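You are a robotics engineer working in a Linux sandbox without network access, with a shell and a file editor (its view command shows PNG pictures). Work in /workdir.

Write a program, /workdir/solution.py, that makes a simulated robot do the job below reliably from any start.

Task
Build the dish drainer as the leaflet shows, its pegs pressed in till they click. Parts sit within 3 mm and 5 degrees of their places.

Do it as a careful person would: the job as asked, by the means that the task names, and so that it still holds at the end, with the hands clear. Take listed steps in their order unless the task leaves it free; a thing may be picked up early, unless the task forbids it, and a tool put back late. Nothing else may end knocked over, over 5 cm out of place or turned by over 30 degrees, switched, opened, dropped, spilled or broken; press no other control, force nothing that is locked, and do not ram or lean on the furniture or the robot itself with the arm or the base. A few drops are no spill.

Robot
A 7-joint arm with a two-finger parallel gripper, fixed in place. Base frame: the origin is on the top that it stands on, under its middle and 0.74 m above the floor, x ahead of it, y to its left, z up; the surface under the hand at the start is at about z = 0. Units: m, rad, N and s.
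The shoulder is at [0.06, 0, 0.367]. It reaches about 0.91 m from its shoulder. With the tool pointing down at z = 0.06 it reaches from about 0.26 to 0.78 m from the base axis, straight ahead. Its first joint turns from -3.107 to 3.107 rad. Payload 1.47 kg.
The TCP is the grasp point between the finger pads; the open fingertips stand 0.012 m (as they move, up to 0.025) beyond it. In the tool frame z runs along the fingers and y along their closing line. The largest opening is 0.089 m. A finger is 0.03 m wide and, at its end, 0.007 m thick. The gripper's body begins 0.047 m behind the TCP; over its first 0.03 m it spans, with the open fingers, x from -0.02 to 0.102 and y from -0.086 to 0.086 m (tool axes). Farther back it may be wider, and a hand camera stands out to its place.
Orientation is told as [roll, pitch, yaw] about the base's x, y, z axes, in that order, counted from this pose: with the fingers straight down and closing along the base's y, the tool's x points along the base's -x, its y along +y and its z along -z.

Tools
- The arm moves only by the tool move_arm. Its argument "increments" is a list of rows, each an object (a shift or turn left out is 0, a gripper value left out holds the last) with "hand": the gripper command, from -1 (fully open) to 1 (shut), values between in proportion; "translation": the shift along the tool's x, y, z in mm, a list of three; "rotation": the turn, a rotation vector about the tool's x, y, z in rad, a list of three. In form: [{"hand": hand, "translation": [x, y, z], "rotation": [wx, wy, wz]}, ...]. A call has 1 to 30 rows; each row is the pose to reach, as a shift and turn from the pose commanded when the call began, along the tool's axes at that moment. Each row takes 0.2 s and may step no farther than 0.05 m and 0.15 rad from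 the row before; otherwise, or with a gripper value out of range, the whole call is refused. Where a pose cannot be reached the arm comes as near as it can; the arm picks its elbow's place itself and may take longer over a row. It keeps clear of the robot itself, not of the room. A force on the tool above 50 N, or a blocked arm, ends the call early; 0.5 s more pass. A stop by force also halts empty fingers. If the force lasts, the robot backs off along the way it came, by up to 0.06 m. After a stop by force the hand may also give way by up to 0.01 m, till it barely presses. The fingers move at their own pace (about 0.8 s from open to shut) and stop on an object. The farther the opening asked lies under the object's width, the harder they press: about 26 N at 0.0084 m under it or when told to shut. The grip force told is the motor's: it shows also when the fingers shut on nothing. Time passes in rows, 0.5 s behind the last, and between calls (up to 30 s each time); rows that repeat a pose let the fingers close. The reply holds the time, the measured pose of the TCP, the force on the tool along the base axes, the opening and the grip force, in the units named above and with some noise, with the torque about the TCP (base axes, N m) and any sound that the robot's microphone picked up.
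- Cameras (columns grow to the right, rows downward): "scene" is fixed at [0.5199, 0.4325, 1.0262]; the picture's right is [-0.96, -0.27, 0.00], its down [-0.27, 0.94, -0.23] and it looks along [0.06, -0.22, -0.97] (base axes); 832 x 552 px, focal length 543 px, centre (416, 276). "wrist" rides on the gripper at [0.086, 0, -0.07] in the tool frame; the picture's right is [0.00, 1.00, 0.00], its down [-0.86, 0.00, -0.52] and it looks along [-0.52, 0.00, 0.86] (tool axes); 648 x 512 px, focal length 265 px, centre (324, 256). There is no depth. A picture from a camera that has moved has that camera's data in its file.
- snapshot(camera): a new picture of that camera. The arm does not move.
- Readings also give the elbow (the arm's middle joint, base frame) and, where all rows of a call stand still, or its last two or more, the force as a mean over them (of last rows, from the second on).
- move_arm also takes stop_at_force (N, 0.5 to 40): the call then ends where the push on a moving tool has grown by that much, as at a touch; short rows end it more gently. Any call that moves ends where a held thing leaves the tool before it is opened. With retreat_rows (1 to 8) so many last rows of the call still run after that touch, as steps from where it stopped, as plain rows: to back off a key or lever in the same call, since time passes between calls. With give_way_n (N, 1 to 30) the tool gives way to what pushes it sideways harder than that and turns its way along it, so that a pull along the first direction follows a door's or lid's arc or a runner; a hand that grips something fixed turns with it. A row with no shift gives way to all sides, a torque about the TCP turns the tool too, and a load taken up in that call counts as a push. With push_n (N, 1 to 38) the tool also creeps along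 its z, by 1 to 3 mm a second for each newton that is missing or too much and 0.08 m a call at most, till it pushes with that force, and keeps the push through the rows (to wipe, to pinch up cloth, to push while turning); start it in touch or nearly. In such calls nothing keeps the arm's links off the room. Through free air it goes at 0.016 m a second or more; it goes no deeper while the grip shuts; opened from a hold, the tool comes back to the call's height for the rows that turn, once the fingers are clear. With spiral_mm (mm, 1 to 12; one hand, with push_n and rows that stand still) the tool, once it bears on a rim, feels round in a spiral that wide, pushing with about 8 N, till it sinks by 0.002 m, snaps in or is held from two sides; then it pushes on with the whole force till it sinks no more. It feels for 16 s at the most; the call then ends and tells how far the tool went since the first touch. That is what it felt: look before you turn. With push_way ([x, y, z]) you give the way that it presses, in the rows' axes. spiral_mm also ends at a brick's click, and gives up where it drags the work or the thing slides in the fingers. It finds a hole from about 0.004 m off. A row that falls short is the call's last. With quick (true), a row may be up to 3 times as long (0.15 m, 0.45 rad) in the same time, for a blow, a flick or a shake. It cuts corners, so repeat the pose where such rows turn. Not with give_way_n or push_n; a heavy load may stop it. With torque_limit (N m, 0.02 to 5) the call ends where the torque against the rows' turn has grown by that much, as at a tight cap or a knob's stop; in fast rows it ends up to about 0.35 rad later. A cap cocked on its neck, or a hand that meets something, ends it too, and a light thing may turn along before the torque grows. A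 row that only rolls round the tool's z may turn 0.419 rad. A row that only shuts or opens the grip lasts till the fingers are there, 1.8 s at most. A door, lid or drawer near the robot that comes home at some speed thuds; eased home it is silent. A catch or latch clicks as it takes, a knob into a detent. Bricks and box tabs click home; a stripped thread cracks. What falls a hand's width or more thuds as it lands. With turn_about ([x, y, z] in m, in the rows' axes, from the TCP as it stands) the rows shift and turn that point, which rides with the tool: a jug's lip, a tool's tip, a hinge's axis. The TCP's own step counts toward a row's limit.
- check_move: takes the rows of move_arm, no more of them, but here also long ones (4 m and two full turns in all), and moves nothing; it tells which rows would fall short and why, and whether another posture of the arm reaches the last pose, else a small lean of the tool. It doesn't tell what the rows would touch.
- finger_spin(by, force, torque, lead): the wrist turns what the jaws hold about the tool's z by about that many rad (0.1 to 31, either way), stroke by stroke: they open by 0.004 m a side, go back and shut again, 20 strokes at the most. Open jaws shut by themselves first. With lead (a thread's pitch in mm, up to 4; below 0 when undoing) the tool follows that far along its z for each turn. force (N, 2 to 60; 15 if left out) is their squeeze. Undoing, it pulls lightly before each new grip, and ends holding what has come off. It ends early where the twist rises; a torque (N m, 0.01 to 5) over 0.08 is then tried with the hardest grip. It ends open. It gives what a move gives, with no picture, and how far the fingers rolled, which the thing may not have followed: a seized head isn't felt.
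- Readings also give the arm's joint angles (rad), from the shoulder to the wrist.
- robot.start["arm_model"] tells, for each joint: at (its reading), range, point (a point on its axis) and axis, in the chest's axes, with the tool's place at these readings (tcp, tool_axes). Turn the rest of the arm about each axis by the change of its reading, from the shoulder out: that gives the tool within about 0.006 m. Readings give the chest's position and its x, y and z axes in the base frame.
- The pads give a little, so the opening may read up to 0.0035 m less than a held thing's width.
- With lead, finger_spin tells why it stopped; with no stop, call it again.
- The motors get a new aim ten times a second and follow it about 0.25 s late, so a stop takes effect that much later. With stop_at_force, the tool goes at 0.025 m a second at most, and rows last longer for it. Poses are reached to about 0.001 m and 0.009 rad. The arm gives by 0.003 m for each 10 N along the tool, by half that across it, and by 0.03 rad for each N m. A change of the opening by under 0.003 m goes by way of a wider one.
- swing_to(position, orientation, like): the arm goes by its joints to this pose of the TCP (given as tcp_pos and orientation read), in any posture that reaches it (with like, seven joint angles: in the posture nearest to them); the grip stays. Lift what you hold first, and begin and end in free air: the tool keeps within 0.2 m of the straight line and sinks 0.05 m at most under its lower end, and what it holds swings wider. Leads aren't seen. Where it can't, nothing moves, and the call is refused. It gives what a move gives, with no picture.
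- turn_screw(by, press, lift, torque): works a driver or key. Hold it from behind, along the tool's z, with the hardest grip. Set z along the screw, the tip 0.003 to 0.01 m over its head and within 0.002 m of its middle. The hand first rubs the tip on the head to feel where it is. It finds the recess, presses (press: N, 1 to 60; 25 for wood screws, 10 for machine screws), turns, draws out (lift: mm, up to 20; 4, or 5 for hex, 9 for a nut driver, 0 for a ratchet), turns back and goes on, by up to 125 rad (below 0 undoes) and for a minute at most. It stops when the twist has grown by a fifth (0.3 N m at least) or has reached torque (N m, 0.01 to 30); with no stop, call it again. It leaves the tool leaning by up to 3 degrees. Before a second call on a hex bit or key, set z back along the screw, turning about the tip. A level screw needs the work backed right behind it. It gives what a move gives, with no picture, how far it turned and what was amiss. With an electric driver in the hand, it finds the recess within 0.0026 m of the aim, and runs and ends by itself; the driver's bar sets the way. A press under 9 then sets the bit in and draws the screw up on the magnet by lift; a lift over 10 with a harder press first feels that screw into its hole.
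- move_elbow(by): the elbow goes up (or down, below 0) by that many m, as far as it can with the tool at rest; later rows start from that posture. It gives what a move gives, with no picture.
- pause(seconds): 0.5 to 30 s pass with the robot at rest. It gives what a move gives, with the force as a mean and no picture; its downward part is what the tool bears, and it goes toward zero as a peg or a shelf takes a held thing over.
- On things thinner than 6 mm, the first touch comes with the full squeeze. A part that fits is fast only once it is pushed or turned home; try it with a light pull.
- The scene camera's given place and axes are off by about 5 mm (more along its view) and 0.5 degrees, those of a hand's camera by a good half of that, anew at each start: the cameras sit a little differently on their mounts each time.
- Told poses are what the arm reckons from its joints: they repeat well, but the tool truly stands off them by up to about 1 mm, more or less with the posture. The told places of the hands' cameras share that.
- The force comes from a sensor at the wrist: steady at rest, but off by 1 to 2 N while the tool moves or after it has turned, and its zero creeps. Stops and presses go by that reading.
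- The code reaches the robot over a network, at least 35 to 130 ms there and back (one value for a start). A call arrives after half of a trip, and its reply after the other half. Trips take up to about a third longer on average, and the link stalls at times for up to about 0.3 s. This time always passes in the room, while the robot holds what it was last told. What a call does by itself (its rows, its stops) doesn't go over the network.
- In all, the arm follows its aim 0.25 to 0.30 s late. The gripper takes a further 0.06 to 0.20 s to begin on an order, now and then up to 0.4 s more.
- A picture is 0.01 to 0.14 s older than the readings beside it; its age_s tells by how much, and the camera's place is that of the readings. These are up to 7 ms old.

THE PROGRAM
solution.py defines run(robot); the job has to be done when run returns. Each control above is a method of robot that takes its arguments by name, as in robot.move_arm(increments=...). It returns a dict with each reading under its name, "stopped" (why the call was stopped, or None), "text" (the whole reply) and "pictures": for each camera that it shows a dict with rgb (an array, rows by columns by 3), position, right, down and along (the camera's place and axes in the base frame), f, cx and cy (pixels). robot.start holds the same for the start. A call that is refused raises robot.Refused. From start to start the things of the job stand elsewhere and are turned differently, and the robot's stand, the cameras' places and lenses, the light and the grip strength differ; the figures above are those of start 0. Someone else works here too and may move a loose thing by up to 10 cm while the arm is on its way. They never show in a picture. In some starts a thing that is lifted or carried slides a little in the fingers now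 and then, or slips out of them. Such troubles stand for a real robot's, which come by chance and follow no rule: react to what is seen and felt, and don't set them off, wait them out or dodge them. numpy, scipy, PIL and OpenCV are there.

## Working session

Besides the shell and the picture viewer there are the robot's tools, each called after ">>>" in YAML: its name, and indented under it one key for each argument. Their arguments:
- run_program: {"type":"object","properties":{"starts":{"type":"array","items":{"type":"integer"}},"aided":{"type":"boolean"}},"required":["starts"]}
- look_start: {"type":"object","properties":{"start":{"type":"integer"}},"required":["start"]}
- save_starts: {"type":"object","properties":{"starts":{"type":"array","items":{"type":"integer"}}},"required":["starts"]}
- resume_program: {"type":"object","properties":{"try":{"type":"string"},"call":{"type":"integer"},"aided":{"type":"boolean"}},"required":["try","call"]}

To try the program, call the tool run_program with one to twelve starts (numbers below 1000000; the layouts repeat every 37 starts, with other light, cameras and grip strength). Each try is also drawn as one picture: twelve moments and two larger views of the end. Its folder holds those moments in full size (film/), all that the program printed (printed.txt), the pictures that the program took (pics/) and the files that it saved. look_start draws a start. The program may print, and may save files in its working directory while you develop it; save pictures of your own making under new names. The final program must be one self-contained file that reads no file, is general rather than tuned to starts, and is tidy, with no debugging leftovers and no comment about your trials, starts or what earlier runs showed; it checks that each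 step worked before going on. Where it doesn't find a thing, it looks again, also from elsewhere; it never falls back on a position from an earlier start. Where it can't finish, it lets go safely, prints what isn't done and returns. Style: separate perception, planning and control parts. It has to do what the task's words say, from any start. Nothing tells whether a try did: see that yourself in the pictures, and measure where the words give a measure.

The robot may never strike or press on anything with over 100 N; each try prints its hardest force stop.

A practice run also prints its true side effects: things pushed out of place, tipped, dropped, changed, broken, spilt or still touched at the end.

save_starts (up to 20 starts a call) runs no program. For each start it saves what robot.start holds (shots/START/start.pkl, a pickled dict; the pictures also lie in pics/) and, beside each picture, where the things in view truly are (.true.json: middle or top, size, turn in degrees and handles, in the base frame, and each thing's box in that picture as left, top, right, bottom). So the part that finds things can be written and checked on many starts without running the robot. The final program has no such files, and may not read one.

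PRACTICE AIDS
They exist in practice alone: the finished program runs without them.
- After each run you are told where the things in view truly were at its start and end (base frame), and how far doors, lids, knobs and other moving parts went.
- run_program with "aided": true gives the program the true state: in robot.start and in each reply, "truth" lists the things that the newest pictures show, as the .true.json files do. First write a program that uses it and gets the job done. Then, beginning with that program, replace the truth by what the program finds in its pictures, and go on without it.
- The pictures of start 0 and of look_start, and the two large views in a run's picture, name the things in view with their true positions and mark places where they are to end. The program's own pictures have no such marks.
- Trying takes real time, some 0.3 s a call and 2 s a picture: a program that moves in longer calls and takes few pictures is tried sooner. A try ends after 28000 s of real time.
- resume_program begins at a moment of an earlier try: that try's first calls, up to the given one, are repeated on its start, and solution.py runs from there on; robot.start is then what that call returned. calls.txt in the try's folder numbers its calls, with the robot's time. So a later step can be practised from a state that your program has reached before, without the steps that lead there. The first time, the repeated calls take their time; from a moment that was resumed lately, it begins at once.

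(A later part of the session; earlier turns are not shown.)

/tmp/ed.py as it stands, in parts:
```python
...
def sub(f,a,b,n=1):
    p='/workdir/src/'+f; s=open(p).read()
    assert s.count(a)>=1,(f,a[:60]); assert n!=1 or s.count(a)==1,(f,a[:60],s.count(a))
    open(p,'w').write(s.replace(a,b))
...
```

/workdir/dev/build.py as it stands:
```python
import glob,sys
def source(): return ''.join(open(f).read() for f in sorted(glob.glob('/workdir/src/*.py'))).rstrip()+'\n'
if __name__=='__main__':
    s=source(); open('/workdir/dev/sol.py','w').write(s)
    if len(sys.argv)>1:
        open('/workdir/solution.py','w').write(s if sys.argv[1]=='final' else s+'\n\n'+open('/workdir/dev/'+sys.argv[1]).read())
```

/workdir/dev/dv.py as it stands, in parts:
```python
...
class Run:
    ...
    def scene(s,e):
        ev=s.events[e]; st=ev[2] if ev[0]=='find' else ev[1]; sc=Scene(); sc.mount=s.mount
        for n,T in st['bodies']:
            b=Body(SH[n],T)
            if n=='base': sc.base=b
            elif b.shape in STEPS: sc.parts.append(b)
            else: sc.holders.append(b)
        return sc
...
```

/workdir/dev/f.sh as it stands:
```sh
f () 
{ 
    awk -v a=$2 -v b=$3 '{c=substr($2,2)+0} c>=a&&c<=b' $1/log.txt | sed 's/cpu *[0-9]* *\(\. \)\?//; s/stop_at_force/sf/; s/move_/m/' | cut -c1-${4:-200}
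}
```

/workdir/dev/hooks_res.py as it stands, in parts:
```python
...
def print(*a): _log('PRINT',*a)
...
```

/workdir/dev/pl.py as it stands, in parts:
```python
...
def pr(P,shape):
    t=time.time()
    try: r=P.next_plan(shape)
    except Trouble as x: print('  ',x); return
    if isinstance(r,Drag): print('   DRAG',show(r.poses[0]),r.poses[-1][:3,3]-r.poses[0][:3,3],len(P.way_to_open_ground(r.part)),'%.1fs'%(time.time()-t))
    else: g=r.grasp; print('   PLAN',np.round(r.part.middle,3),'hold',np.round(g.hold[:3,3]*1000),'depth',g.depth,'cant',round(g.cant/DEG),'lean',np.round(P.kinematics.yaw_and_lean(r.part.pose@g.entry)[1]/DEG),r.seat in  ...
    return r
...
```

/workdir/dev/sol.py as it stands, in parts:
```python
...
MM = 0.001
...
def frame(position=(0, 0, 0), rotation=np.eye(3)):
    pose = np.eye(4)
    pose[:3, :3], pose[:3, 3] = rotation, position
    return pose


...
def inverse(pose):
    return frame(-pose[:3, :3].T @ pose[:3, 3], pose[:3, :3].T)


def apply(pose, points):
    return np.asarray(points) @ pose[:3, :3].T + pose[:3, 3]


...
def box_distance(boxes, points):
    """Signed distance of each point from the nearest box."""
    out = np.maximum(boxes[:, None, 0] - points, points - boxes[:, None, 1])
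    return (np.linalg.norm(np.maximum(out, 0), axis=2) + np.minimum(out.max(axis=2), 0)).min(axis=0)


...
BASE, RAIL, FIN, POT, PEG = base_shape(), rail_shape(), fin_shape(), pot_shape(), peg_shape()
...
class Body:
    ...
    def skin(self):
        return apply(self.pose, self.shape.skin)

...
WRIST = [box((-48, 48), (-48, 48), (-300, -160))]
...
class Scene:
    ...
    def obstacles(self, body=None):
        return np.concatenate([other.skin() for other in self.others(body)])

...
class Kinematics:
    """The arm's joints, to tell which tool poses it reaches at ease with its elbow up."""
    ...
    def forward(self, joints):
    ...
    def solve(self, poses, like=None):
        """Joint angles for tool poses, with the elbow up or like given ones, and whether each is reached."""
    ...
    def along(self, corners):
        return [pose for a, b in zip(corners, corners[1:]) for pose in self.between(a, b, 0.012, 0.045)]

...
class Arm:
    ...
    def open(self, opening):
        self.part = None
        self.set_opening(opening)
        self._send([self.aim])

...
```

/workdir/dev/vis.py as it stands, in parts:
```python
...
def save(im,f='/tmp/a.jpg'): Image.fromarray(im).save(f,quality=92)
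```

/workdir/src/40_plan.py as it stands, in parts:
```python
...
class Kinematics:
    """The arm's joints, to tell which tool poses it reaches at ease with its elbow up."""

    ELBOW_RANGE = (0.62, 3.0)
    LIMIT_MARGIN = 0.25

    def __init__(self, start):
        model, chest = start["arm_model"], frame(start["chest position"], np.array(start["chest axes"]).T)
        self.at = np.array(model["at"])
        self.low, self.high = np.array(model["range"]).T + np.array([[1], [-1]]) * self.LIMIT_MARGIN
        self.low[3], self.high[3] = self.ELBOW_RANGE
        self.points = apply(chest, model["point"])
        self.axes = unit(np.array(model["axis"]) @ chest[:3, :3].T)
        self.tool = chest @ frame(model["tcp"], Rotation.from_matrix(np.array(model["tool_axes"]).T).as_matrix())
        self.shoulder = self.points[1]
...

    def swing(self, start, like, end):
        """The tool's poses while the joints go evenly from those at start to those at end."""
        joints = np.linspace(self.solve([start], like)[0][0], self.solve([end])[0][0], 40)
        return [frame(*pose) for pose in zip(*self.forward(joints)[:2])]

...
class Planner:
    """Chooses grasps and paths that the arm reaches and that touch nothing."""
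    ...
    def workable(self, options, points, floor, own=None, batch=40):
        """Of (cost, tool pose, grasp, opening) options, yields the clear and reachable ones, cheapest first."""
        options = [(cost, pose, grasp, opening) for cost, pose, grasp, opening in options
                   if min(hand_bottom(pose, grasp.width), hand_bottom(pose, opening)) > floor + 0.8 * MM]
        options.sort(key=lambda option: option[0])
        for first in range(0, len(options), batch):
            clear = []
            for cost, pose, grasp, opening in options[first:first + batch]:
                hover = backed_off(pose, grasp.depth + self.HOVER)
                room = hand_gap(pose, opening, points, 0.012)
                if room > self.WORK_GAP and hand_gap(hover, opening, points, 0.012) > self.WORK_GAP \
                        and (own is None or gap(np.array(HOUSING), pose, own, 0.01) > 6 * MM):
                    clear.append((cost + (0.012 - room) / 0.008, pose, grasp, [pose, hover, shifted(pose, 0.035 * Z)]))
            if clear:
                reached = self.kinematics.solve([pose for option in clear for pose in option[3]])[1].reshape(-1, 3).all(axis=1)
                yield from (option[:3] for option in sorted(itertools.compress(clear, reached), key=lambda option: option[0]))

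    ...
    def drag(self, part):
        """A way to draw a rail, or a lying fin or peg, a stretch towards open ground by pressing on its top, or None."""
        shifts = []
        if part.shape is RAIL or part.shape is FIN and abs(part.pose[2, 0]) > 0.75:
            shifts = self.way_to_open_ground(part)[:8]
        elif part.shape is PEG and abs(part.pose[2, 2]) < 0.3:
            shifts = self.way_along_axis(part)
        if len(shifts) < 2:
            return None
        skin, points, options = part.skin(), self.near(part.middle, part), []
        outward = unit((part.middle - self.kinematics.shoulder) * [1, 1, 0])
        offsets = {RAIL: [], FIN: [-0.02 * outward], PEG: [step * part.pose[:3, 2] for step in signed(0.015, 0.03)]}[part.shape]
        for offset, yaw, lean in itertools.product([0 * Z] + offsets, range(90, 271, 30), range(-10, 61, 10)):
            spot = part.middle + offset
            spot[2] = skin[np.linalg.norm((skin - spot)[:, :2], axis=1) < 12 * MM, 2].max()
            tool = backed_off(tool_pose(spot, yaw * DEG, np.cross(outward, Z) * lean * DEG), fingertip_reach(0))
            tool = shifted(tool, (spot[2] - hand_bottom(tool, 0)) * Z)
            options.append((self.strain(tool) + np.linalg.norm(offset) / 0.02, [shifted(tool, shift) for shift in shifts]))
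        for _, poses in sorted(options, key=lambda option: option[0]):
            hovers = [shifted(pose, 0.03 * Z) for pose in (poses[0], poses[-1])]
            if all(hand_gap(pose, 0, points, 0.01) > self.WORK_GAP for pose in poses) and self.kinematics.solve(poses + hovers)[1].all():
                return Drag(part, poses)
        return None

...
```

```bash
cd /workdir/runs; . ../dev/f.sh; f 027_start84 295 303 220 | grep -v "^[0-9. ]*c[0-9]* *[a-z]* 0\.[0-9]* \["; grep "PLAN" 027_start84/log.txt | sed -n '12,16p' | cut -c1-220; echo; f 027_start82 190 199 220 | grep -v "^[0-9. ]*c[0-9]* *\(rail\|peg\|pot\) 0\.[0-9]* \["; f 027_start82 222 232 220 | grep -v "^[0-9. ]*c[0-9]* *\(rail\|peg\|pot\) 0\.[0-9]* \["; f 027_start82 255 270 220 | grep -v "^[0-9. ]*c[0-9]* *\(rail\|peg\|pot\) 0\.[0-9]* \["
```

```text
465.9 c295 m 1  [0.5497, 0.0793, 0.2017] F [-1.3, 0.1, 1.2] w 0.0888 0.1 q3 0.044 lag [-0.2, -0.1, -0.2]
469.0 c296 swing 0  [0.5501, 0.0292, 0.2014] F [-1.5, 0.1, 0.7] w 0.0888 0.0 q3 -0.054 lag [0.2, -0.2, -0.5]
469.0 c297 REFIT e55 follow_board base 0.69 d [-0.2, 0.6, 0.5] [0.0, 0.0, -0.0] err [-0.3, -0.1, -1.6] tilt 0.0/0
469.0 c297 FOUND e56 {}
469.0 c297 PLAN e57 fin [867.0, 44.0, 35.0] hold [0.0, 0.0, 79.0] depth 15 cant 36 open 29 pick (269, [-1.0, -54.0]) place (270, [0.0, 0.0]) 
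490.5 c298 m 1  [0.55, 0.0293, 0.2015] F [-1.2, 0.0, 0.7] w 0.0288 0.0 q3 -0.054 lag [0.1, -0.1, -0.4]
492.7 c299 swing 0  [0.7974, 0.0457, 0.2017] F [0.6, 0.4, -0.3] w 0.0288 0.2 q3 -0.26 lag [0.3, 0.3, -0.2]
494.3 c300 m 4  [0.7968, 0.0456, 0.0637] F [0.6, 0.6, 0.0] w 0.0288 0.1 q3 -0.279 lag [-0.3, 0.2, -0.3]
494.3 c301 REFIT e58 check_before_taking fin 0.85 d [1.0, -0.2, -0.5] [0.1, 0.2, 0.0] err [0.4, -0.7, -0.5] tilt 90.2/90
495.5 c302 m 2  [0.8106, 0.0468, 0.0631] F [0.5, 0.6, -0.7] w 0.0288 0.1 q3 -0.276 the wrist leant on something, up to 17 N lag [2.7, 1.9, 6.4]
496.3 c303 m 1  [0.8106, 0.0467, 0.0631] F [0.5, 0.6, -0.4] w 0.0288 0.0 q3 -0.276 the wrist leant on something, up to 17 N lag [2.7, 1.8, 6.4]
496.3 c303 PRINT Looking again: the arm fell short of its aim.
469.0 c297 cpu116 PLAN e57 fin [867.0, 44.0, 35.0] hold [0.0, 0.0, 79.0] depth 15 cant 36 open 29 pick (269, [-1.0, -54.0]) place (270, [0.0, 0.0]) 
525.8 c326 cpu123 PLAN e61 DRAG fin [868.0, 45.0, 34.0] [856.4, 44.0, 66.1] [-172.3, 0.0, -46.1] to [786.0, 44.0, 66.0]
570.5 c357 cpu128 PLAN e65 fin [801.0, 45.0, 34.0] hold [0.0, 0.0, 79.0] depth 15 cant 48 open 37 pick (270, [0.0, -42.0]) place (270, [0.0, 0.0]) 
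599.9 c376 cpu131 PLAN e71 pot [197.0, 5.0, 55.0] hold [-0.0, 0.0, 73.0] depth 44 cant 0 open 82 pick (180, [-0.0, 33.0]) place (135, [23.0, 23.0]) 
626.7 c393 cpu133 PLAN e77 peg [430.0, 182.0, 53.0] hold [0.0, 0.0, 85.0] depth 44 cant 0 open 32 pick (210, [0.0, -0.0]) place (195, [0.0, 0.0]) 

282.8 c190 swing 0  [0.5498, 0.0802, 0.2019] F [-0.3, 0.2, 0.1] w 0.0883 0.1 q3 -0.017 lag [0.1, 0.5, -0.3]
282.8 c191 REFIT e35 follow_board base 0.67 d [-0.1, 0.0, 0.1] [0.0, 0.0, -0.0] err [-0.4, -0.3, -1.7] tilt 0.0/0
282.8 c191 FOUND e36 {}
282.8 c191 fin 0.65 [502.0, 49.0, 65.0] err [0.2, -0.5, -1.0] tilt 0.1/0
282.8 c191 fin 0.82 [536.0, 49.0, 65.0] err [-0.4, -0.5, -0.8] tilt 0.3/0
282.8 c191 fin 0.75 [836.0, 94.0, 47.0] err [0.0, -0.7, -1.3] tilt 0.4/0
282.8 c191 fin 0.86 [870.0, 95.0, 45.0] err [0.5, -0.5, -2.7] tilt 0.4/0
282.8 c191 fin 0.90 [751.0, 92.0, 34.0] err [-0.3, -0.8, -0.8] tilt 90.4/90
282.8 c191 PLAN e37 fin [751.0, 92.0, 34.0] hold [0.0, -20.0, 79.0] depth 15 cant -54 open 42 pick (115, [15.0, -33.0]) place (90, [25.0, -0.0]) 
309.4 c192 m 1  [0.5498, 0.0801, 0.2018] F [0.1, -0.1, 0.2] w 0.042 0.0 q3 -0.017 lag [0.1, 0.4, -0.4]
311.1 c193 swing 0  [0.6953, 0.0685, 0.2022] F [0.3, 0.2, 0.1] w 0.042 0.0 q3 0.328 lag [-0.5, 0.1, 0.0]
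312.4 c194 m 4  [0.6963, 0.0682, 0.0746] F [0.5, 0.3, 0.0] w 0.042 0.0 q3 0.604 lag [0.5, -0.2, 0.2]
312.4 c195 REFIT e38 check_before_taking fin 0.77 d [-0.1, 0.2, 0.0] [-0.1, 0.1, 0.1] err [-0.4, -0.7, -0.7] tilt 90.4/90
313.7 c196 m 2  [0.7021, 0.0715, 0.0651] F [0.2, 0.1, 0.5] w 0.042 0.0 q3 0.586 lag [-0.2, -0.2, 0.2]
315.2 c197 m 5 {'sf': 8} [0.7136, 0.0774, 0.0473] F [0.1, 0.0, -0.7] w 0.042 0.0 q3 0.555 lag [-0.1, 0.2, -0.4]
319.0 c198 m 15 {'sf': 6} [0.7409, 0.0897, 0.1124] F [0.1, -0.3, 0.3] w 0.042 0.1 q3 0.323 lag [0.5, -0.3, -0.0]
320.3 c199 m 1  [0.7408, 0.09, 0.112] F [-0.1, -0.1, 0.2] w 0.0 13.7 q3 0.323 lag [0.4, -0.0, -0.4]
320.3 c199 PRINT Looking again: the fingers didn't close on the fin.
349.5 c222 m 1  [0.55, 0.1302, 0.2027] F [0.0, 0.0, 0.0] w 0.0883 0.0 q3 0.052 lag [0.4, 0.5, 0.4]
352.6 c223 swing 0  [0.5497, 0.0794, 0.2023] F [-0.5, -0.2, -0.3] w 0.0883 0.1 q3 -0.01 lag [0.1, -0.3, 0.0]
352.6 c224 REFIT e39 follow_board base 0.68 d [0.2, 0.1, 0.0] [0.0, 0.0, 0.0] err [-0.3, -0.1, -1.7] tilt 0.0/0
352.6 c224 FOUND e40 {}
352.6 c224 fin 0.66 [502.0, 49.0, 65.0] err [0.3, -0.4, -0.9] tilt 0.0/0
352.6 c224 fin 0.83 [536.0, 49.0, 65.0] err [-0.3, -0.3, -0.8] tilt 0.3/0
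352.6 c224 fin 0.73 [836.0, 94.0, 48.0] err [-0.0, -0.6, -0.4] tilt 0.2/0
352.6 c224 fin 0.83 [870.0, 94.0, 47.0] err [-0.1, -0.7, -0.7] tilt 0.2/0
352.6 c224 fin 0.90 [761.0, 95.0, 34.0] err [-0.0, -0.7, -0.7] tilt 90.8/90
352.6 c224 PLAN e41 fin [761.0, 95.0, 34.0] hold [0.0, 21.0, 80.0] depth 15 cant 58 open 46 pick (250, [-11.0, -31.0]) place (270, [-25.0, 0.0]) 
358.6 c225 m 1  [0.5502, 0.08, 0.2024] F [-0.2, 0.0, -0.1] w 0.0468 0.1 q3 -0.01 lag [0.6, 0.3, 0.1]
360.3 c226 swing 0  [0.7073, 0.1121, 0.2022] F [-0.2, 0.0, -0.3] w 0.0468 0.0 q3 -0.157 lag [0.4, -0.2, -0.1]
361.8 c227 m 4  [0.7066, 0.1125, 0.0762] F [-0.4, -0.1, -0.7] w 0.0468 0.1 q3 -0.326 lag [-0.3, 0.2, -0.0]
361.8 c228 REFIT e42 check_before_taking fin 0.77 d [-0.2, -0.1, 0.3] [-0.1, 0.4, 0.0] err [-0.3, -0.8, -0.3] tilt 90.4/90
363.0 c229 m 2  [0.7135, 0.1105, 0.0675] F [-0.1, 0.0, -0.1] w 0.0468 0.2 q3 -0.318 lag [0.5, 0.3, 0.7]
364.6 c230 m 5 {'sf': 8} [0.7234, 0.1061, 0.0491] F [0.0, 0.1, -0.1] w 0.0468 0.1 q3 -0.311 lag [0.2, -0.0, 0.8]
368.6 c231 m 16 {'sf': 6} [0.7557, 0.0944, 0.1181] F [-0.3, -0.4, 0.0] w 0.0468 0.1 q3 -0.147 lag [0.1, 0.3, 0.7]
370.0 c232 m 1  [0.7557, 0.0943, 0.1182] F [-0.1, -0.2, -0.2] w 0.0 17.3 q3 -0.147 lag [0.1, 0.2, 0.8]
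370.0 c232 PRINT Looking again: the fingers didn't close on the fin.
396.5 c255 REFIT e43 follow_board base 0.68 d [-0.1, -0.0, -0.1] [0.0, 0.0, -0.0] err [-0.4, -0.2, -1.8] tilt 0.0/0
396.5 c255 FOUND e44 {}
396.5 c255 fin 0.63 [502.0, 49.0, 65.0] err [0.2, -0.4, -1.0] tilt 0.0/0
396.5 c255 fin 0.79 [536.0, 49.0, 65.0] err [-0.5, -0.4, -0.9] tilt 0.2/0
396.5 c255 fin 0.76 [836.0, 94.0, 47.0] err [0.1, -0.6, -0.9] tilt 0.3/0
396.5 c255 fin 0.84 [870.0, 94.0, 47.0] err [0.2, -0.5, -1.3] tilt 0.2/0
396.5 c255 fin 0.87 [770.0, 94.0, 34.0] err [-0.4, -0.2, -1.2] tilt 90.5/90
396.5 c255 PLAN e45 fin [770.0, 94.0, 34.0] hold [0.0, 5.0, 78.0] depth 15 cant 48 open 37 pick (246, [-17.0, -39.0]) place (270, [-25.0, 0.0]) 
402.3 c256 m 1  [0.5499, 0.0802, 0.2022] F [0.3, 0.3, 0.5] w 0.0368 0.1 q3 -0.007 lag [0.2, 0.3, -0.1]
404.5 c257 swing 0  [0.7105, 0.1037, 0.2024] F [0.4, 0.3, 0.3] w 0.0368 0.1 q3 -0.302 lag [0.5, 0.5, 0.1]
406.0 c258 m 4  [0.7102, 0.1033, 0.0705] F [0.1, 0.3, -0.3] w 0.0368 0.2 q3 -0.463 lag [0.2, 0.1, 0.0]
406.0 c259 REFIT e46 check_before_taking fin 0.81 d [0.3, -0.2, 0.8] [-0.0, 0.1, -0.1] err [-0.1, -0.4, -0.5] tilt 90.4/90
407.2 c260 m 2  [0.7178, 0.1005, 0.0623] F [0.2, 0.1, 0.0] w 0.0368 0.0 q3 -0.452 lag [0.0, 0.7, -0.3]
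408.8 c261 m 5 {'sf': 8} [0.7306, 0.0935, 0.0472] F [-0.2, 0.1, -0.1] w 0.0368 0.0 q3 -0.442 lag [-0.1, 0.1, -0.1]
412.1 c262 m 13 {'sf': 6} [0.7499, 0.0848, 0.1013] F [-0.2, 0.1, 0.2] w 0.0368 0.2 q3 -0.339 lag [0.2, 0.1, 0.8]
414.2 c263 m 1  [0.7499, 0.0849, 0.1012] F [-1.0, 0.3, 1.9] w 0.006 20.0 q3 -0.326 lag [0.2, 0.2, 0.7]
416.0 c264 m 6 {'sf': 12} [0.7494, 0.0842, 0.1275] F [0.3, -0.2, -0.7] w 0.006 20.3 q3 -0.288 lag [-0.3, -0.5, -1.0]
420.2 c265 m 17  [0.5696, 0.053, 0.1544] F [0.5, 0.1, -0.2] w 0.006 20.3 q3 0.134 lag [0.0, -0.4, 0.4]
420.2 c266 HELD e47 fin 0.56 d [0.3, 0.1, -13.2] err [-0.0, -2.6, -1.7] tilt 0.4/9
420.2 c266 REFIT e48 follow_board base 0.49 d [0.1, -0.4, -0.0] [0.0, 0.0, 0.0] err [-0.3, -0.6, -1.8] tilt 0.0/0
421.2 c267 m 1  [0.5698, 0.0527, 0.1537] F [0.3, 0.1, 0.0] w 0.006 20.4 q3 0.136 lag [0.0, -0.1, -0.7]
423.3 c268 m 6 {'sf': 8} [0.5706, 0.052, 0.13] F [0.6, -1.1, 1.3] w 0.006 20.0 q3 0.124 stopped in row 6: FORCE lag [0.8, -0.8, 0.0]
424.1 c269 m 1 {'sf': 13} [0.571, 0.0513, 0.1295] F [-0.7, -2.3, 7.1] w 0.006 19.9 q3 0.124 lag [1.2, -1.5, 4.3]
424.1 c269 INSERT True fin [1.3, -1.2, 3.3] 
425.6 c270 m 1  [0.5712, 0.0513, 0.1306] F [-0.1, 0.1, -1.3] w 0.006 19.9 q3 0.124 lag [0.2, 0.0, 0.6]
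```

```bash
cd /workdir; cat > solution.py <<'E'
def run(robot):
    r=robot.snapshot(camera="scene")
    print(robot.start['text'])
E
grep -l "leant on" runs/0[12]*/log.txt | head -30; grep -h "leant on" runs/0[12]*/log.txt | cut -c1-220 | head -20
```

```text
runs/013_start37/log.txt
runs/027_start84/log.txt
521.9 c330 cpu 85    . move_ 9 {'stop_at_force': 20} [0.5476, -0.358, 0.4122] F [0.4, -0.1, 0.1] w 0.0888 0.1 q3 -0.019 the forearm leant on something, up to 60 N hardest press of base, trunk or arm so far: 60 N stops so
526.2 c333 cpu 85    . move_ 9 {'stop_at_force': 20} [0.5462, -0.3569, 0.4107] F [-0.1, -0.1, 0.0] w 0.0888 0.1 q3 -0.021 the forearm leant on something, up to 53 N hardest press of base, trunk or arm so far: 60 N stops 
530.6 c336 cpu 85    . move_ 9 {'stop_at_force': 20} [0.547, -0.3586, 0.4115] F [0.1, 0.0, 0.1] w 0.0888 0.0 q3 -0.028 the forearm leant on something, up to 52 N hardest press of base, trunk or arm so far: 60 N stops so 
535.0 c339 cpu 86    . move_ 10 {'stop_at_force': 20} [0.5486, -0.3591, 0.4119] F [0.0, 0.1, -0.1] w 0.0888 0.1 q3 -0.03 the forearm leant on something, up to 58 N hardest press of base, trunk or arm so far: 60 N stops s
495.5 c302 cpu116    . move_ 2  [0.8106, 0.0468, 0.0631] F [0.5, 0.6, -0.7] w 0.0288 0.1 q3 -0.276 the wrist leant on something, up to 17 N lag [2.7, 1.9, 6.4]
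496.3 c303 cpu116    . move_ 1  [0.8106, 0.0467, 0.0631] F [0.5, 0.6, -0.4] w 0.0288 0.0 q3 -0.276 the wrist leant on something, up to 17 N lag [2.7, 1.8, 6.4]
497.4 c304 cpu116    . move_ 1  [0.811, 0.0473, 0.0626] F [0.5, 0.5, -0.4] w 0.0388 0.0 q3 -0.271 the wrist leant on something, up to 18 N lag [3.1, 2.4, 5.9]
499.8 c305 cpu116    . move_ 9 {'stop_at_force': 20} [0.7711, 0.0454, 0.0828] F [0.2, 0.1, 0.1] w 0.0388 0.1 q3 -0.291 the wrist leant on something, up to 18 N lag [-0.3, 0.1, -0.2]
```

>>> resume_program:
  try: "027_start84"
  call: 302
  aided: true

```text
start 84: the program ran to its end; ended at 496 s after 1 calls; force stops 0; side effects: rack fin2 is still touched; picture: runs/031_start84/film.png
truly, at the start (base frame, m): slotted rail middle [0.33, 0.03, 0.022], turned -90.0 degrees; slotted rail middle [0.272, 0.03, 0.022], turned -90.0 degrees; plate fin middle [0.87, 0.045, 0.048], turned -180.0 degrees; plate fin middle [0.836, 0.045, 0.048], turned -180.0 degrees; plate fin middle [0.802, 0.045, 0.048], turned -180.0 degrees; plate fin middle [0.768, 0.045, 0.048], turned -180.0 degrees; plate fin middle [0.734, 0.045, 0.048], turned -180.0 degrees; cutlery pot middle [0.198, 0.005, 0.056], turned -180.0 degrees; cup peg middle [0.43, 0.182, 0.054], turned -180.0 degrees; cup peg middle [0.372, 0.182, 0.054], turned -180.0 degrees; cup peg middle [0.314, 0.182, 0.054], turned -180.0 degrees; cup peg middle [0.256, 0.182, 0.054], turned -180.0 degrees; cup peg middle [0.198, 0.182, 0.054], turned -180.0 degrees; drainer base middle [0.53, 0.03, 0.024], turned -180.0 degrees; grey work board middle [0.53, 0.065, 0.016], turned -180.0 degrees
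truly, at the end (base frame, m): slotted rail middle [0.57, 0.038, 0.037], turned 0.0 degrees; plate fin middle [0.868, 0.045, 0.035], turned 154.0 degrees; plate fin middle [0.572, -0.001, 0.066], turned 180.0 degrees; plate fin middle [0.536, -0.001, 0.066], turned 180.0 degrees; plate fin middle [0.502, -0.001, 0.066], turned 180.0 degrees; cutlery pot middle [0.198, 0.005, 0.056], turned -180.0 degrees; cup peg middle [0.43, 0.182, 0.054], turned -180.0 degrees; cup peg middle [0.372, 0.182, 0.054], turned -180.0 degrees; cup peg middle [0.314, 0.182, 0.054], turned -180.0 degrees; cup peg middle [0.256, 0.182, 0.054], turned -180.0 degrees; cup peg middle [0.198, 0.182, 0.054], turned -180.0 degrees; grey work board middle [0.53, 0.065, 0.016], turned -180.0 degrees; drainer base middle [0.53, 0.03, 0.024], turned -180.0 degrees; dish drainer leaflet middle [0.611, -0.279, 0.133], turned 167.0 degrees
t: 495.5
tcp_pos: [0.8107, 0.0468, 0.0633]
orientation: [0.96, 0.0, -1.58]
ft_force: [0.5, 0.6, -0.7]
wrist_torque: [-0.06, -0.04, -0.07]
width: 0.0288
gripper_force: 0.0
joint angles: [0.257, 1.23, -0.276, 1.499, -0.026, -0.517, -1.237]
elbow: [0.3469, 0.0612, 0.417]
joints allow a turn about the tool's z of: [6.283, -3.84]
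the wrist leant on something, up to 17 N
chest position: [-0.0001, 0.0001, 0.367]
chest axes: [[1.0, 0.0, 0.0003], [0.0, 1.0, 0.0], [-0.0003, 0.0, 1.0]]
```

```bash
cd /workdir; ls runs/031_start84/pics runs/031_start84/film; python3 - <<'E'
from PIL import Image
import glob
f=sorted(glob.glob('/workdir/runs/031_start84/pics/*scene.png'))[-1]
a=Image.open(f).convert('RGB').crop((200,150,620,460)).resize((1260,930),Image.LANCZOS); a.save('/tmp/a.jpg',quality=90)
E
```

```text
runs/031_start84/film:
00_0s.png
01_26s.png
02_62s.png
03_86s.png
04_130s.png
05_165s.png
06_203s.png
07_252s.png
08_298s.png
09_371s.png
10_434s.png
11_496s.png

runs/031_start84/pics:
341_scene.json
341_scene.png
```

View /workdir/runs/031_start84/film.png

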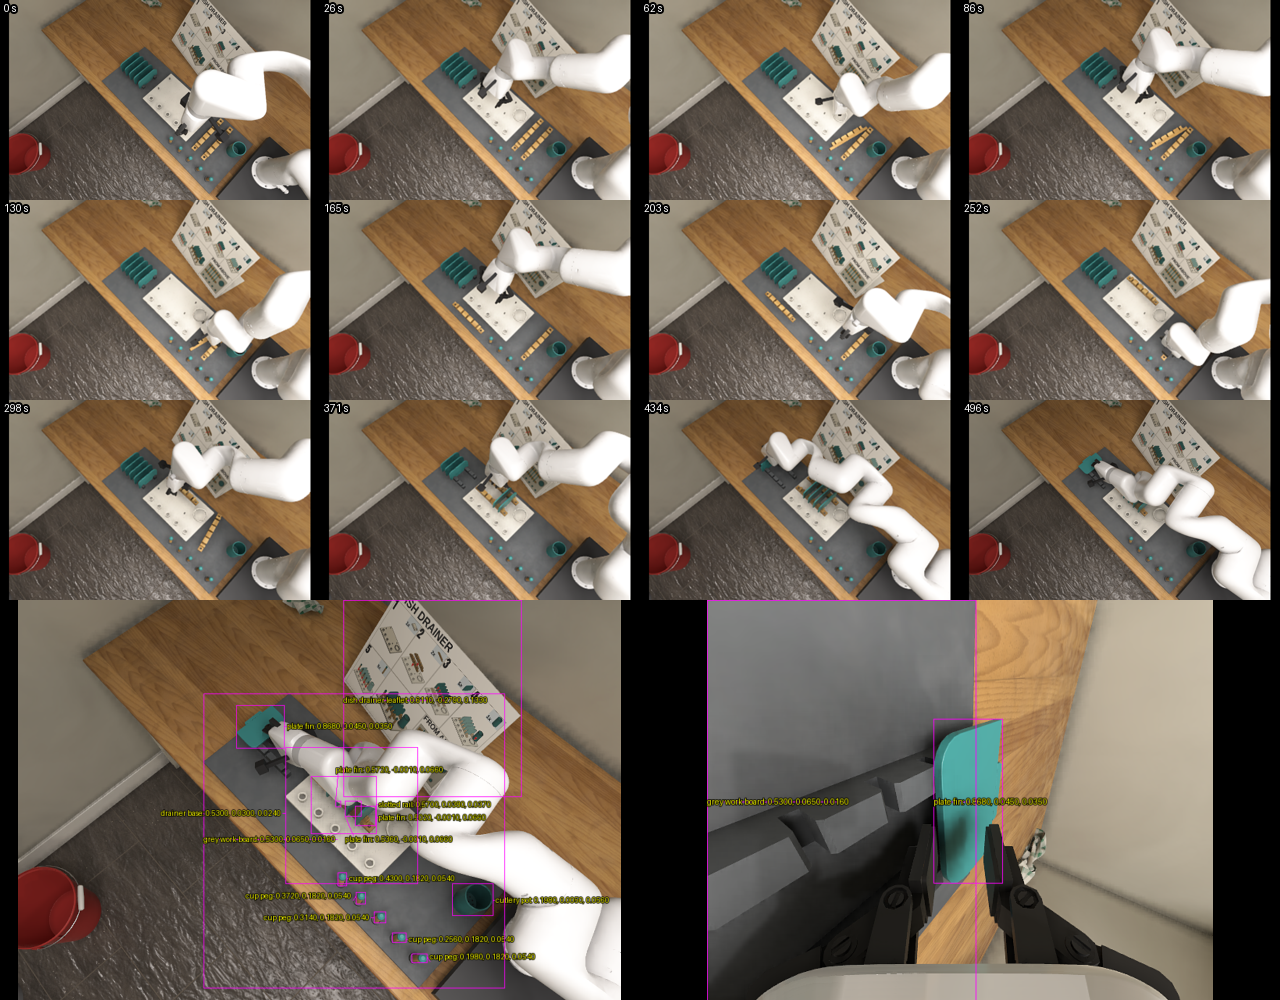

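```bash
cd /workdir/dev; cat > t.py <<'E'
from dv import *
R=Run('027_start84'); K=Kinematics(R.start); sc=R.scene(56)
q=np.array([[0.257, 1.23, -0.276, 1.499, -0.026, -0.517, -1.237]])
p,r,pts,ax=K.forward(q); print(p); print(pts[0]); print(ax[0])
ob=sc.obstacles()
for j in (3,4,5,6):
    d=np.linalg.norm(ob-pts[0,j],axis=1); print(j,d.min(),ob[d.argmin()])
for b in sc.parts:
    if b.shape is FIN:
        s=b.skin(); loc=s-pts[0,5]; along=loc@ax[0,5]; rad=np.linalg.norm(loc-np.outer(along,ax[0,5]),axis=1); i=rad.argmin(); print(b.middle,rad[i],along[i])
        tl=apply(inverse(frame(p[0],r[0])),s); print('   wrist box',box_distance(np.array(WRIST),tl).min(), tl[box_distance(np.array(WRIST),tl).argmin()])
print(apply(inverse(frame(p[0],r[0])),pts[0]))
print(K.solve([frame(p[0],r[0])]))
E
./py t.py
```

```text
[[0.8115 0.0471 0.0645]]
[[0.06   0.0001 0.367 ]
 [0.06   0.0001 0.367 ]
 [0.3271 0.0703 0.4649]
 [0.3471 0.0607 0.4173]
 [0.5677 0.024  0.1466]
 [0.5677 0.024  0.1466]
 [0.6886 0.0479 0.1501]]
[[ 0.      0.      1.    ]
 [-0.2542  0.9671  0.    ]
 [ 0.9115  0.2395  0.3343]
 [-0.1565  0.9537 -0.2569]
 [ 0.4447 -0.1641 -0.8805]
 [-0.1793  0.9468 -0.2671]
 [ 0.8203 -0.006  -0.5719]]
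3 0.33978681505496006 [0.3702 0.1743 0.0979]
4 0.042304375596945956 [0.567  0.0239 0.1043]
5 0.042304375596945956 [0.567  0.0239 0.1043]
6 0.09365603898319913 [0.6068 0.0472 0.1044]
[ 0.5022 -0.0011  0.0658] 0.06489930705376817 0.04516189102309813
   wrist box 0.09403817212241751 [-0.0494 -0.142  -0.2739]
[ 0.5362 -0.0007  0.0658] 0.04044166772171005 0.03944343816215914
   wrist box 0.07467293734316917 [-0.0487 -0.1227 -0.2461]
[ 0.5699 -0.0012  0.0656] 0.03468729277319224 0.03388833867460548
   wrist box 0.055484094656109366 [-0.049  -0.1035 -0.2182]
[ 0.6036 -0.0017  0.0655] 0.05171905655149972 0.027298564340479607
   wrist box 0.03628727467723157 [-0.0445 -0.0843 -0.1906]
[0.8674 0.0445 0.035 ] 0.28084550538642084 -0.03276530748316754
   wrist box 0.18922113418810968 [-0.039  -0.0123  0.0292]
[[-0.0528 -0.1813 -0.7892]
 [-0.0528 -0.1813 -0.7892]
 [ 0.0198  0.0513 -0.6265]
 [ 0.0104  0.0238 -0.5828]
 [-0.025  -0.0719 -0.2468]
 [-0.025  -0.0719 -0.2468]
 [-0.0001 -0.0001 -0.1498]]
(array([[ 0.2224,  1.2219, -0.2096,  1.499 ,  0.0284, -0.5171, -1.3426]]), array([ True]))
```

View /tmp/a.jpg

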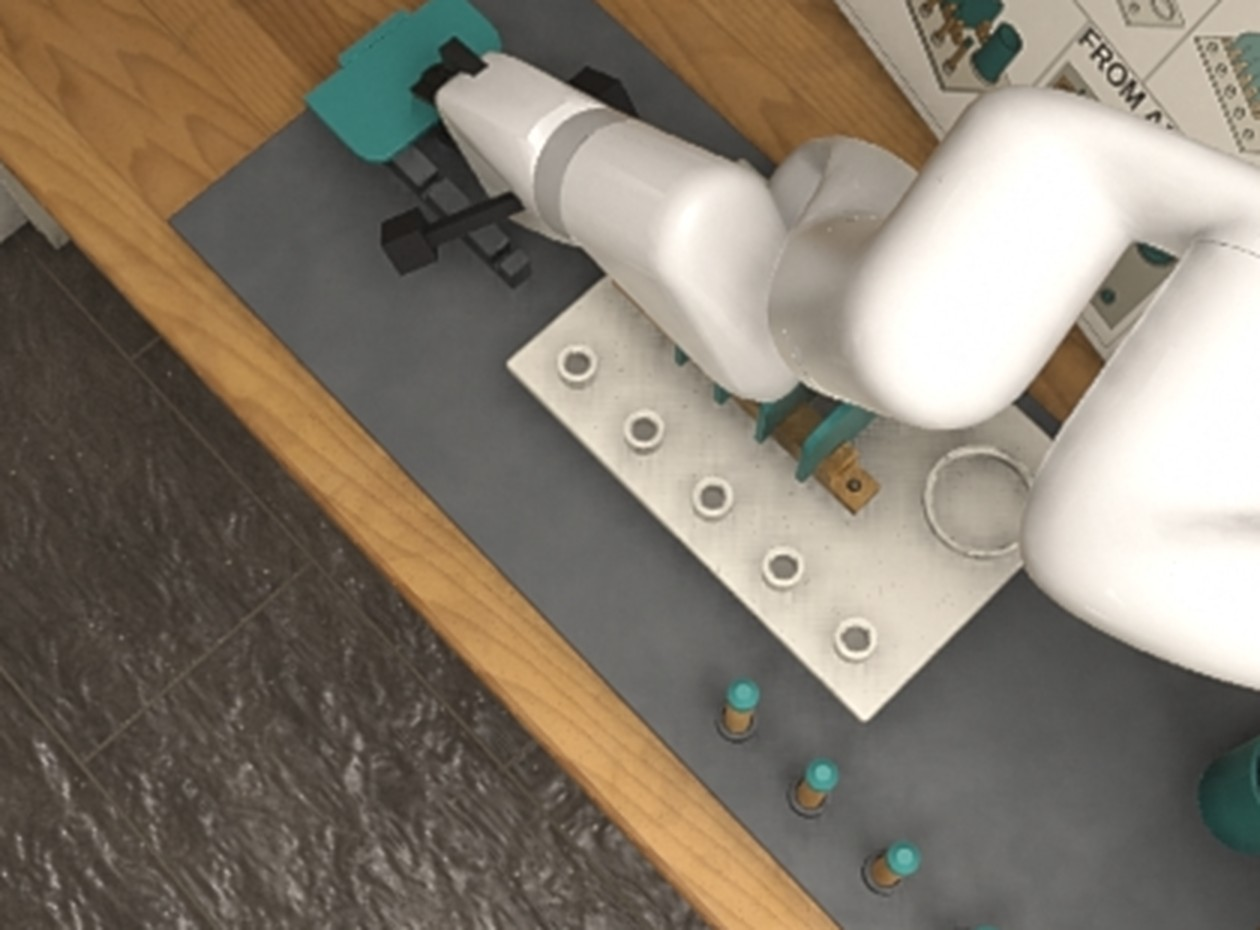

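```bash
cd /workdir/dev; cat > /tmp/e1.py <<'E'
exec(open('/tmp/ed.py').read())
sub('40_plan.py','''    def swing(self, start, like, end):''','''    def attains(self, poses, points):
        """Which tool poses are reached with the housing of the wrist's middle joint, a cylinder, clear of the points."""
        joints, reached = self.solve(poses)
        centres, axes = (column[:, 5] for column in self.forward(joints)[2:])
        for i in np.flatnonzero(reached & (centres[:, 2] < points[:, 2].max(initial=0) + self.WRIST_HALF_LENGTH)):
            along = (points - centres[i]) @ axes[i]
            across = np.linalg.norm(np.cross(points - centres[i], axes[i]), axis=1)
            reached[i] = not ((np.abs(along) < self.WRIST_HALF_LENGTH) & (across < self.WRIST_RADIUS)).any()
        return reached

    def swing(self, start, like, end):''')
sub('40_plan.py','''    LIMIT_MARGIN = 0.25
''','''    LIMIT_MARGIN = 0.25
    WRIST_RADIUS, WRIST_HALF_LENGTH = 48 * MM, 85 * MM
''')
sub('40_plan.py','''reached = self.kinematics.solve([pose for option in clear for pose in option[3]])[1].reshape(-1, 3).all(axis=1)''','''reached = self.kinematics.attains([pose for option in clear for pose in option[3]], points).reshape(-1, 3).all(axis=1)''')
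sub('40_plan.py','''self.kinematics.solve(poses + hovers)[1].all():''','''self.kinematics.attains(poses + hovers, points).all():''')
E
python3 /tmp/e1.py; cat pl.py; cat > t.py <<'E'
from pl import *
for run,e in (('027_start84',56),('027_start84',64),('027_start82',36),('027_start82',44)):
    R=Run(run); sc=R.scene(e); P=Planner(Kinematics(R.start),sc); pr(P,FIN)
E
./py t.py
```

```text
from dv import *
def lastplan(R): return max(e for e,ev in enumerate(R.events) if ev[0]=='plan')
def pr(P,shape):
    t=time.time()
    try: r=P.next_plan(shape)
    except Trouble as x: print('  ',x); return
    if isinstance(r,Drag): print('   DRAG',show(r.poses[0]),r.poses[-1][:3,3]-r.poses[0][:3,3],len(P.way_to_open_ground(r.part)),'%.1fs'%(time.time()-t))
    else: g=r.grasp; print('   PLAN',np.round(r.part.middle,3),'hold',np.round(g.hold[:3,3]*1000),'depth',g.depth,'cant',round(g.cant/DEG),'lean',np.round(P.kinematics.yaw_and_lean(r.part.pose@g.entry)[1]/DEG),r.seat in SEATS,'%.1fs'%(time.time()-t))
    return r
if __name__=='__main__':
    print(len(GRASPS[FIN]))
    for d,es in (('015_start4',[None]),('015_start13',[None,29]),('015_start5',[None,61,17,37]),('015_start0',[41]),('015_start1',[41]),('015_start9',[35,45])):
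        R=Run(d)
        for e in es:
            e=e or lastplan(R); print(d,e); pr(Planner(Kinematics(R.start),R.scene(e)),FIN)
    for d in ('014_start8','014_start6','014_start22','015_start12'):
        R=Run(d); print(d)
        for e,ev in enumerate(R.events):
            if ev[0]=='plan':
                sc=R.scene(e)
                if not sc.open_seats(RAIL) and sc.open_seats(FIN): pr(Planner(Kinematics(R.start),sc),FIN)
   DRAG [855.25  43.83  67.29] [-172.31    0.    -46.1 ] [-0.07  0.    0.  ] 13 2.0s
   PLAN [0.801 0.045 0.034] hold [ 0.  0. 79.] depth 0.015 cant 48 lean [  0. -42.   0.] True 0.4s
   PLAN [0.751 0.092 0.034] hold [  0. -20.  79.] depth 0.015 cant -54 lean [ 15. -33.   0.] True 0.6s
   PLAN [0.77  0.094 0.034] hold [ 0.  5. 78.] depth 0.015 cant 48 lean [-17. -39.   0.] True 0.5s
```

```bash
cd /workdir/dev; ./py build.py hooks.py; rm -rf /tmp/src_032; cp -r ../src /tmp/src_032
```

```text
(no output)
```

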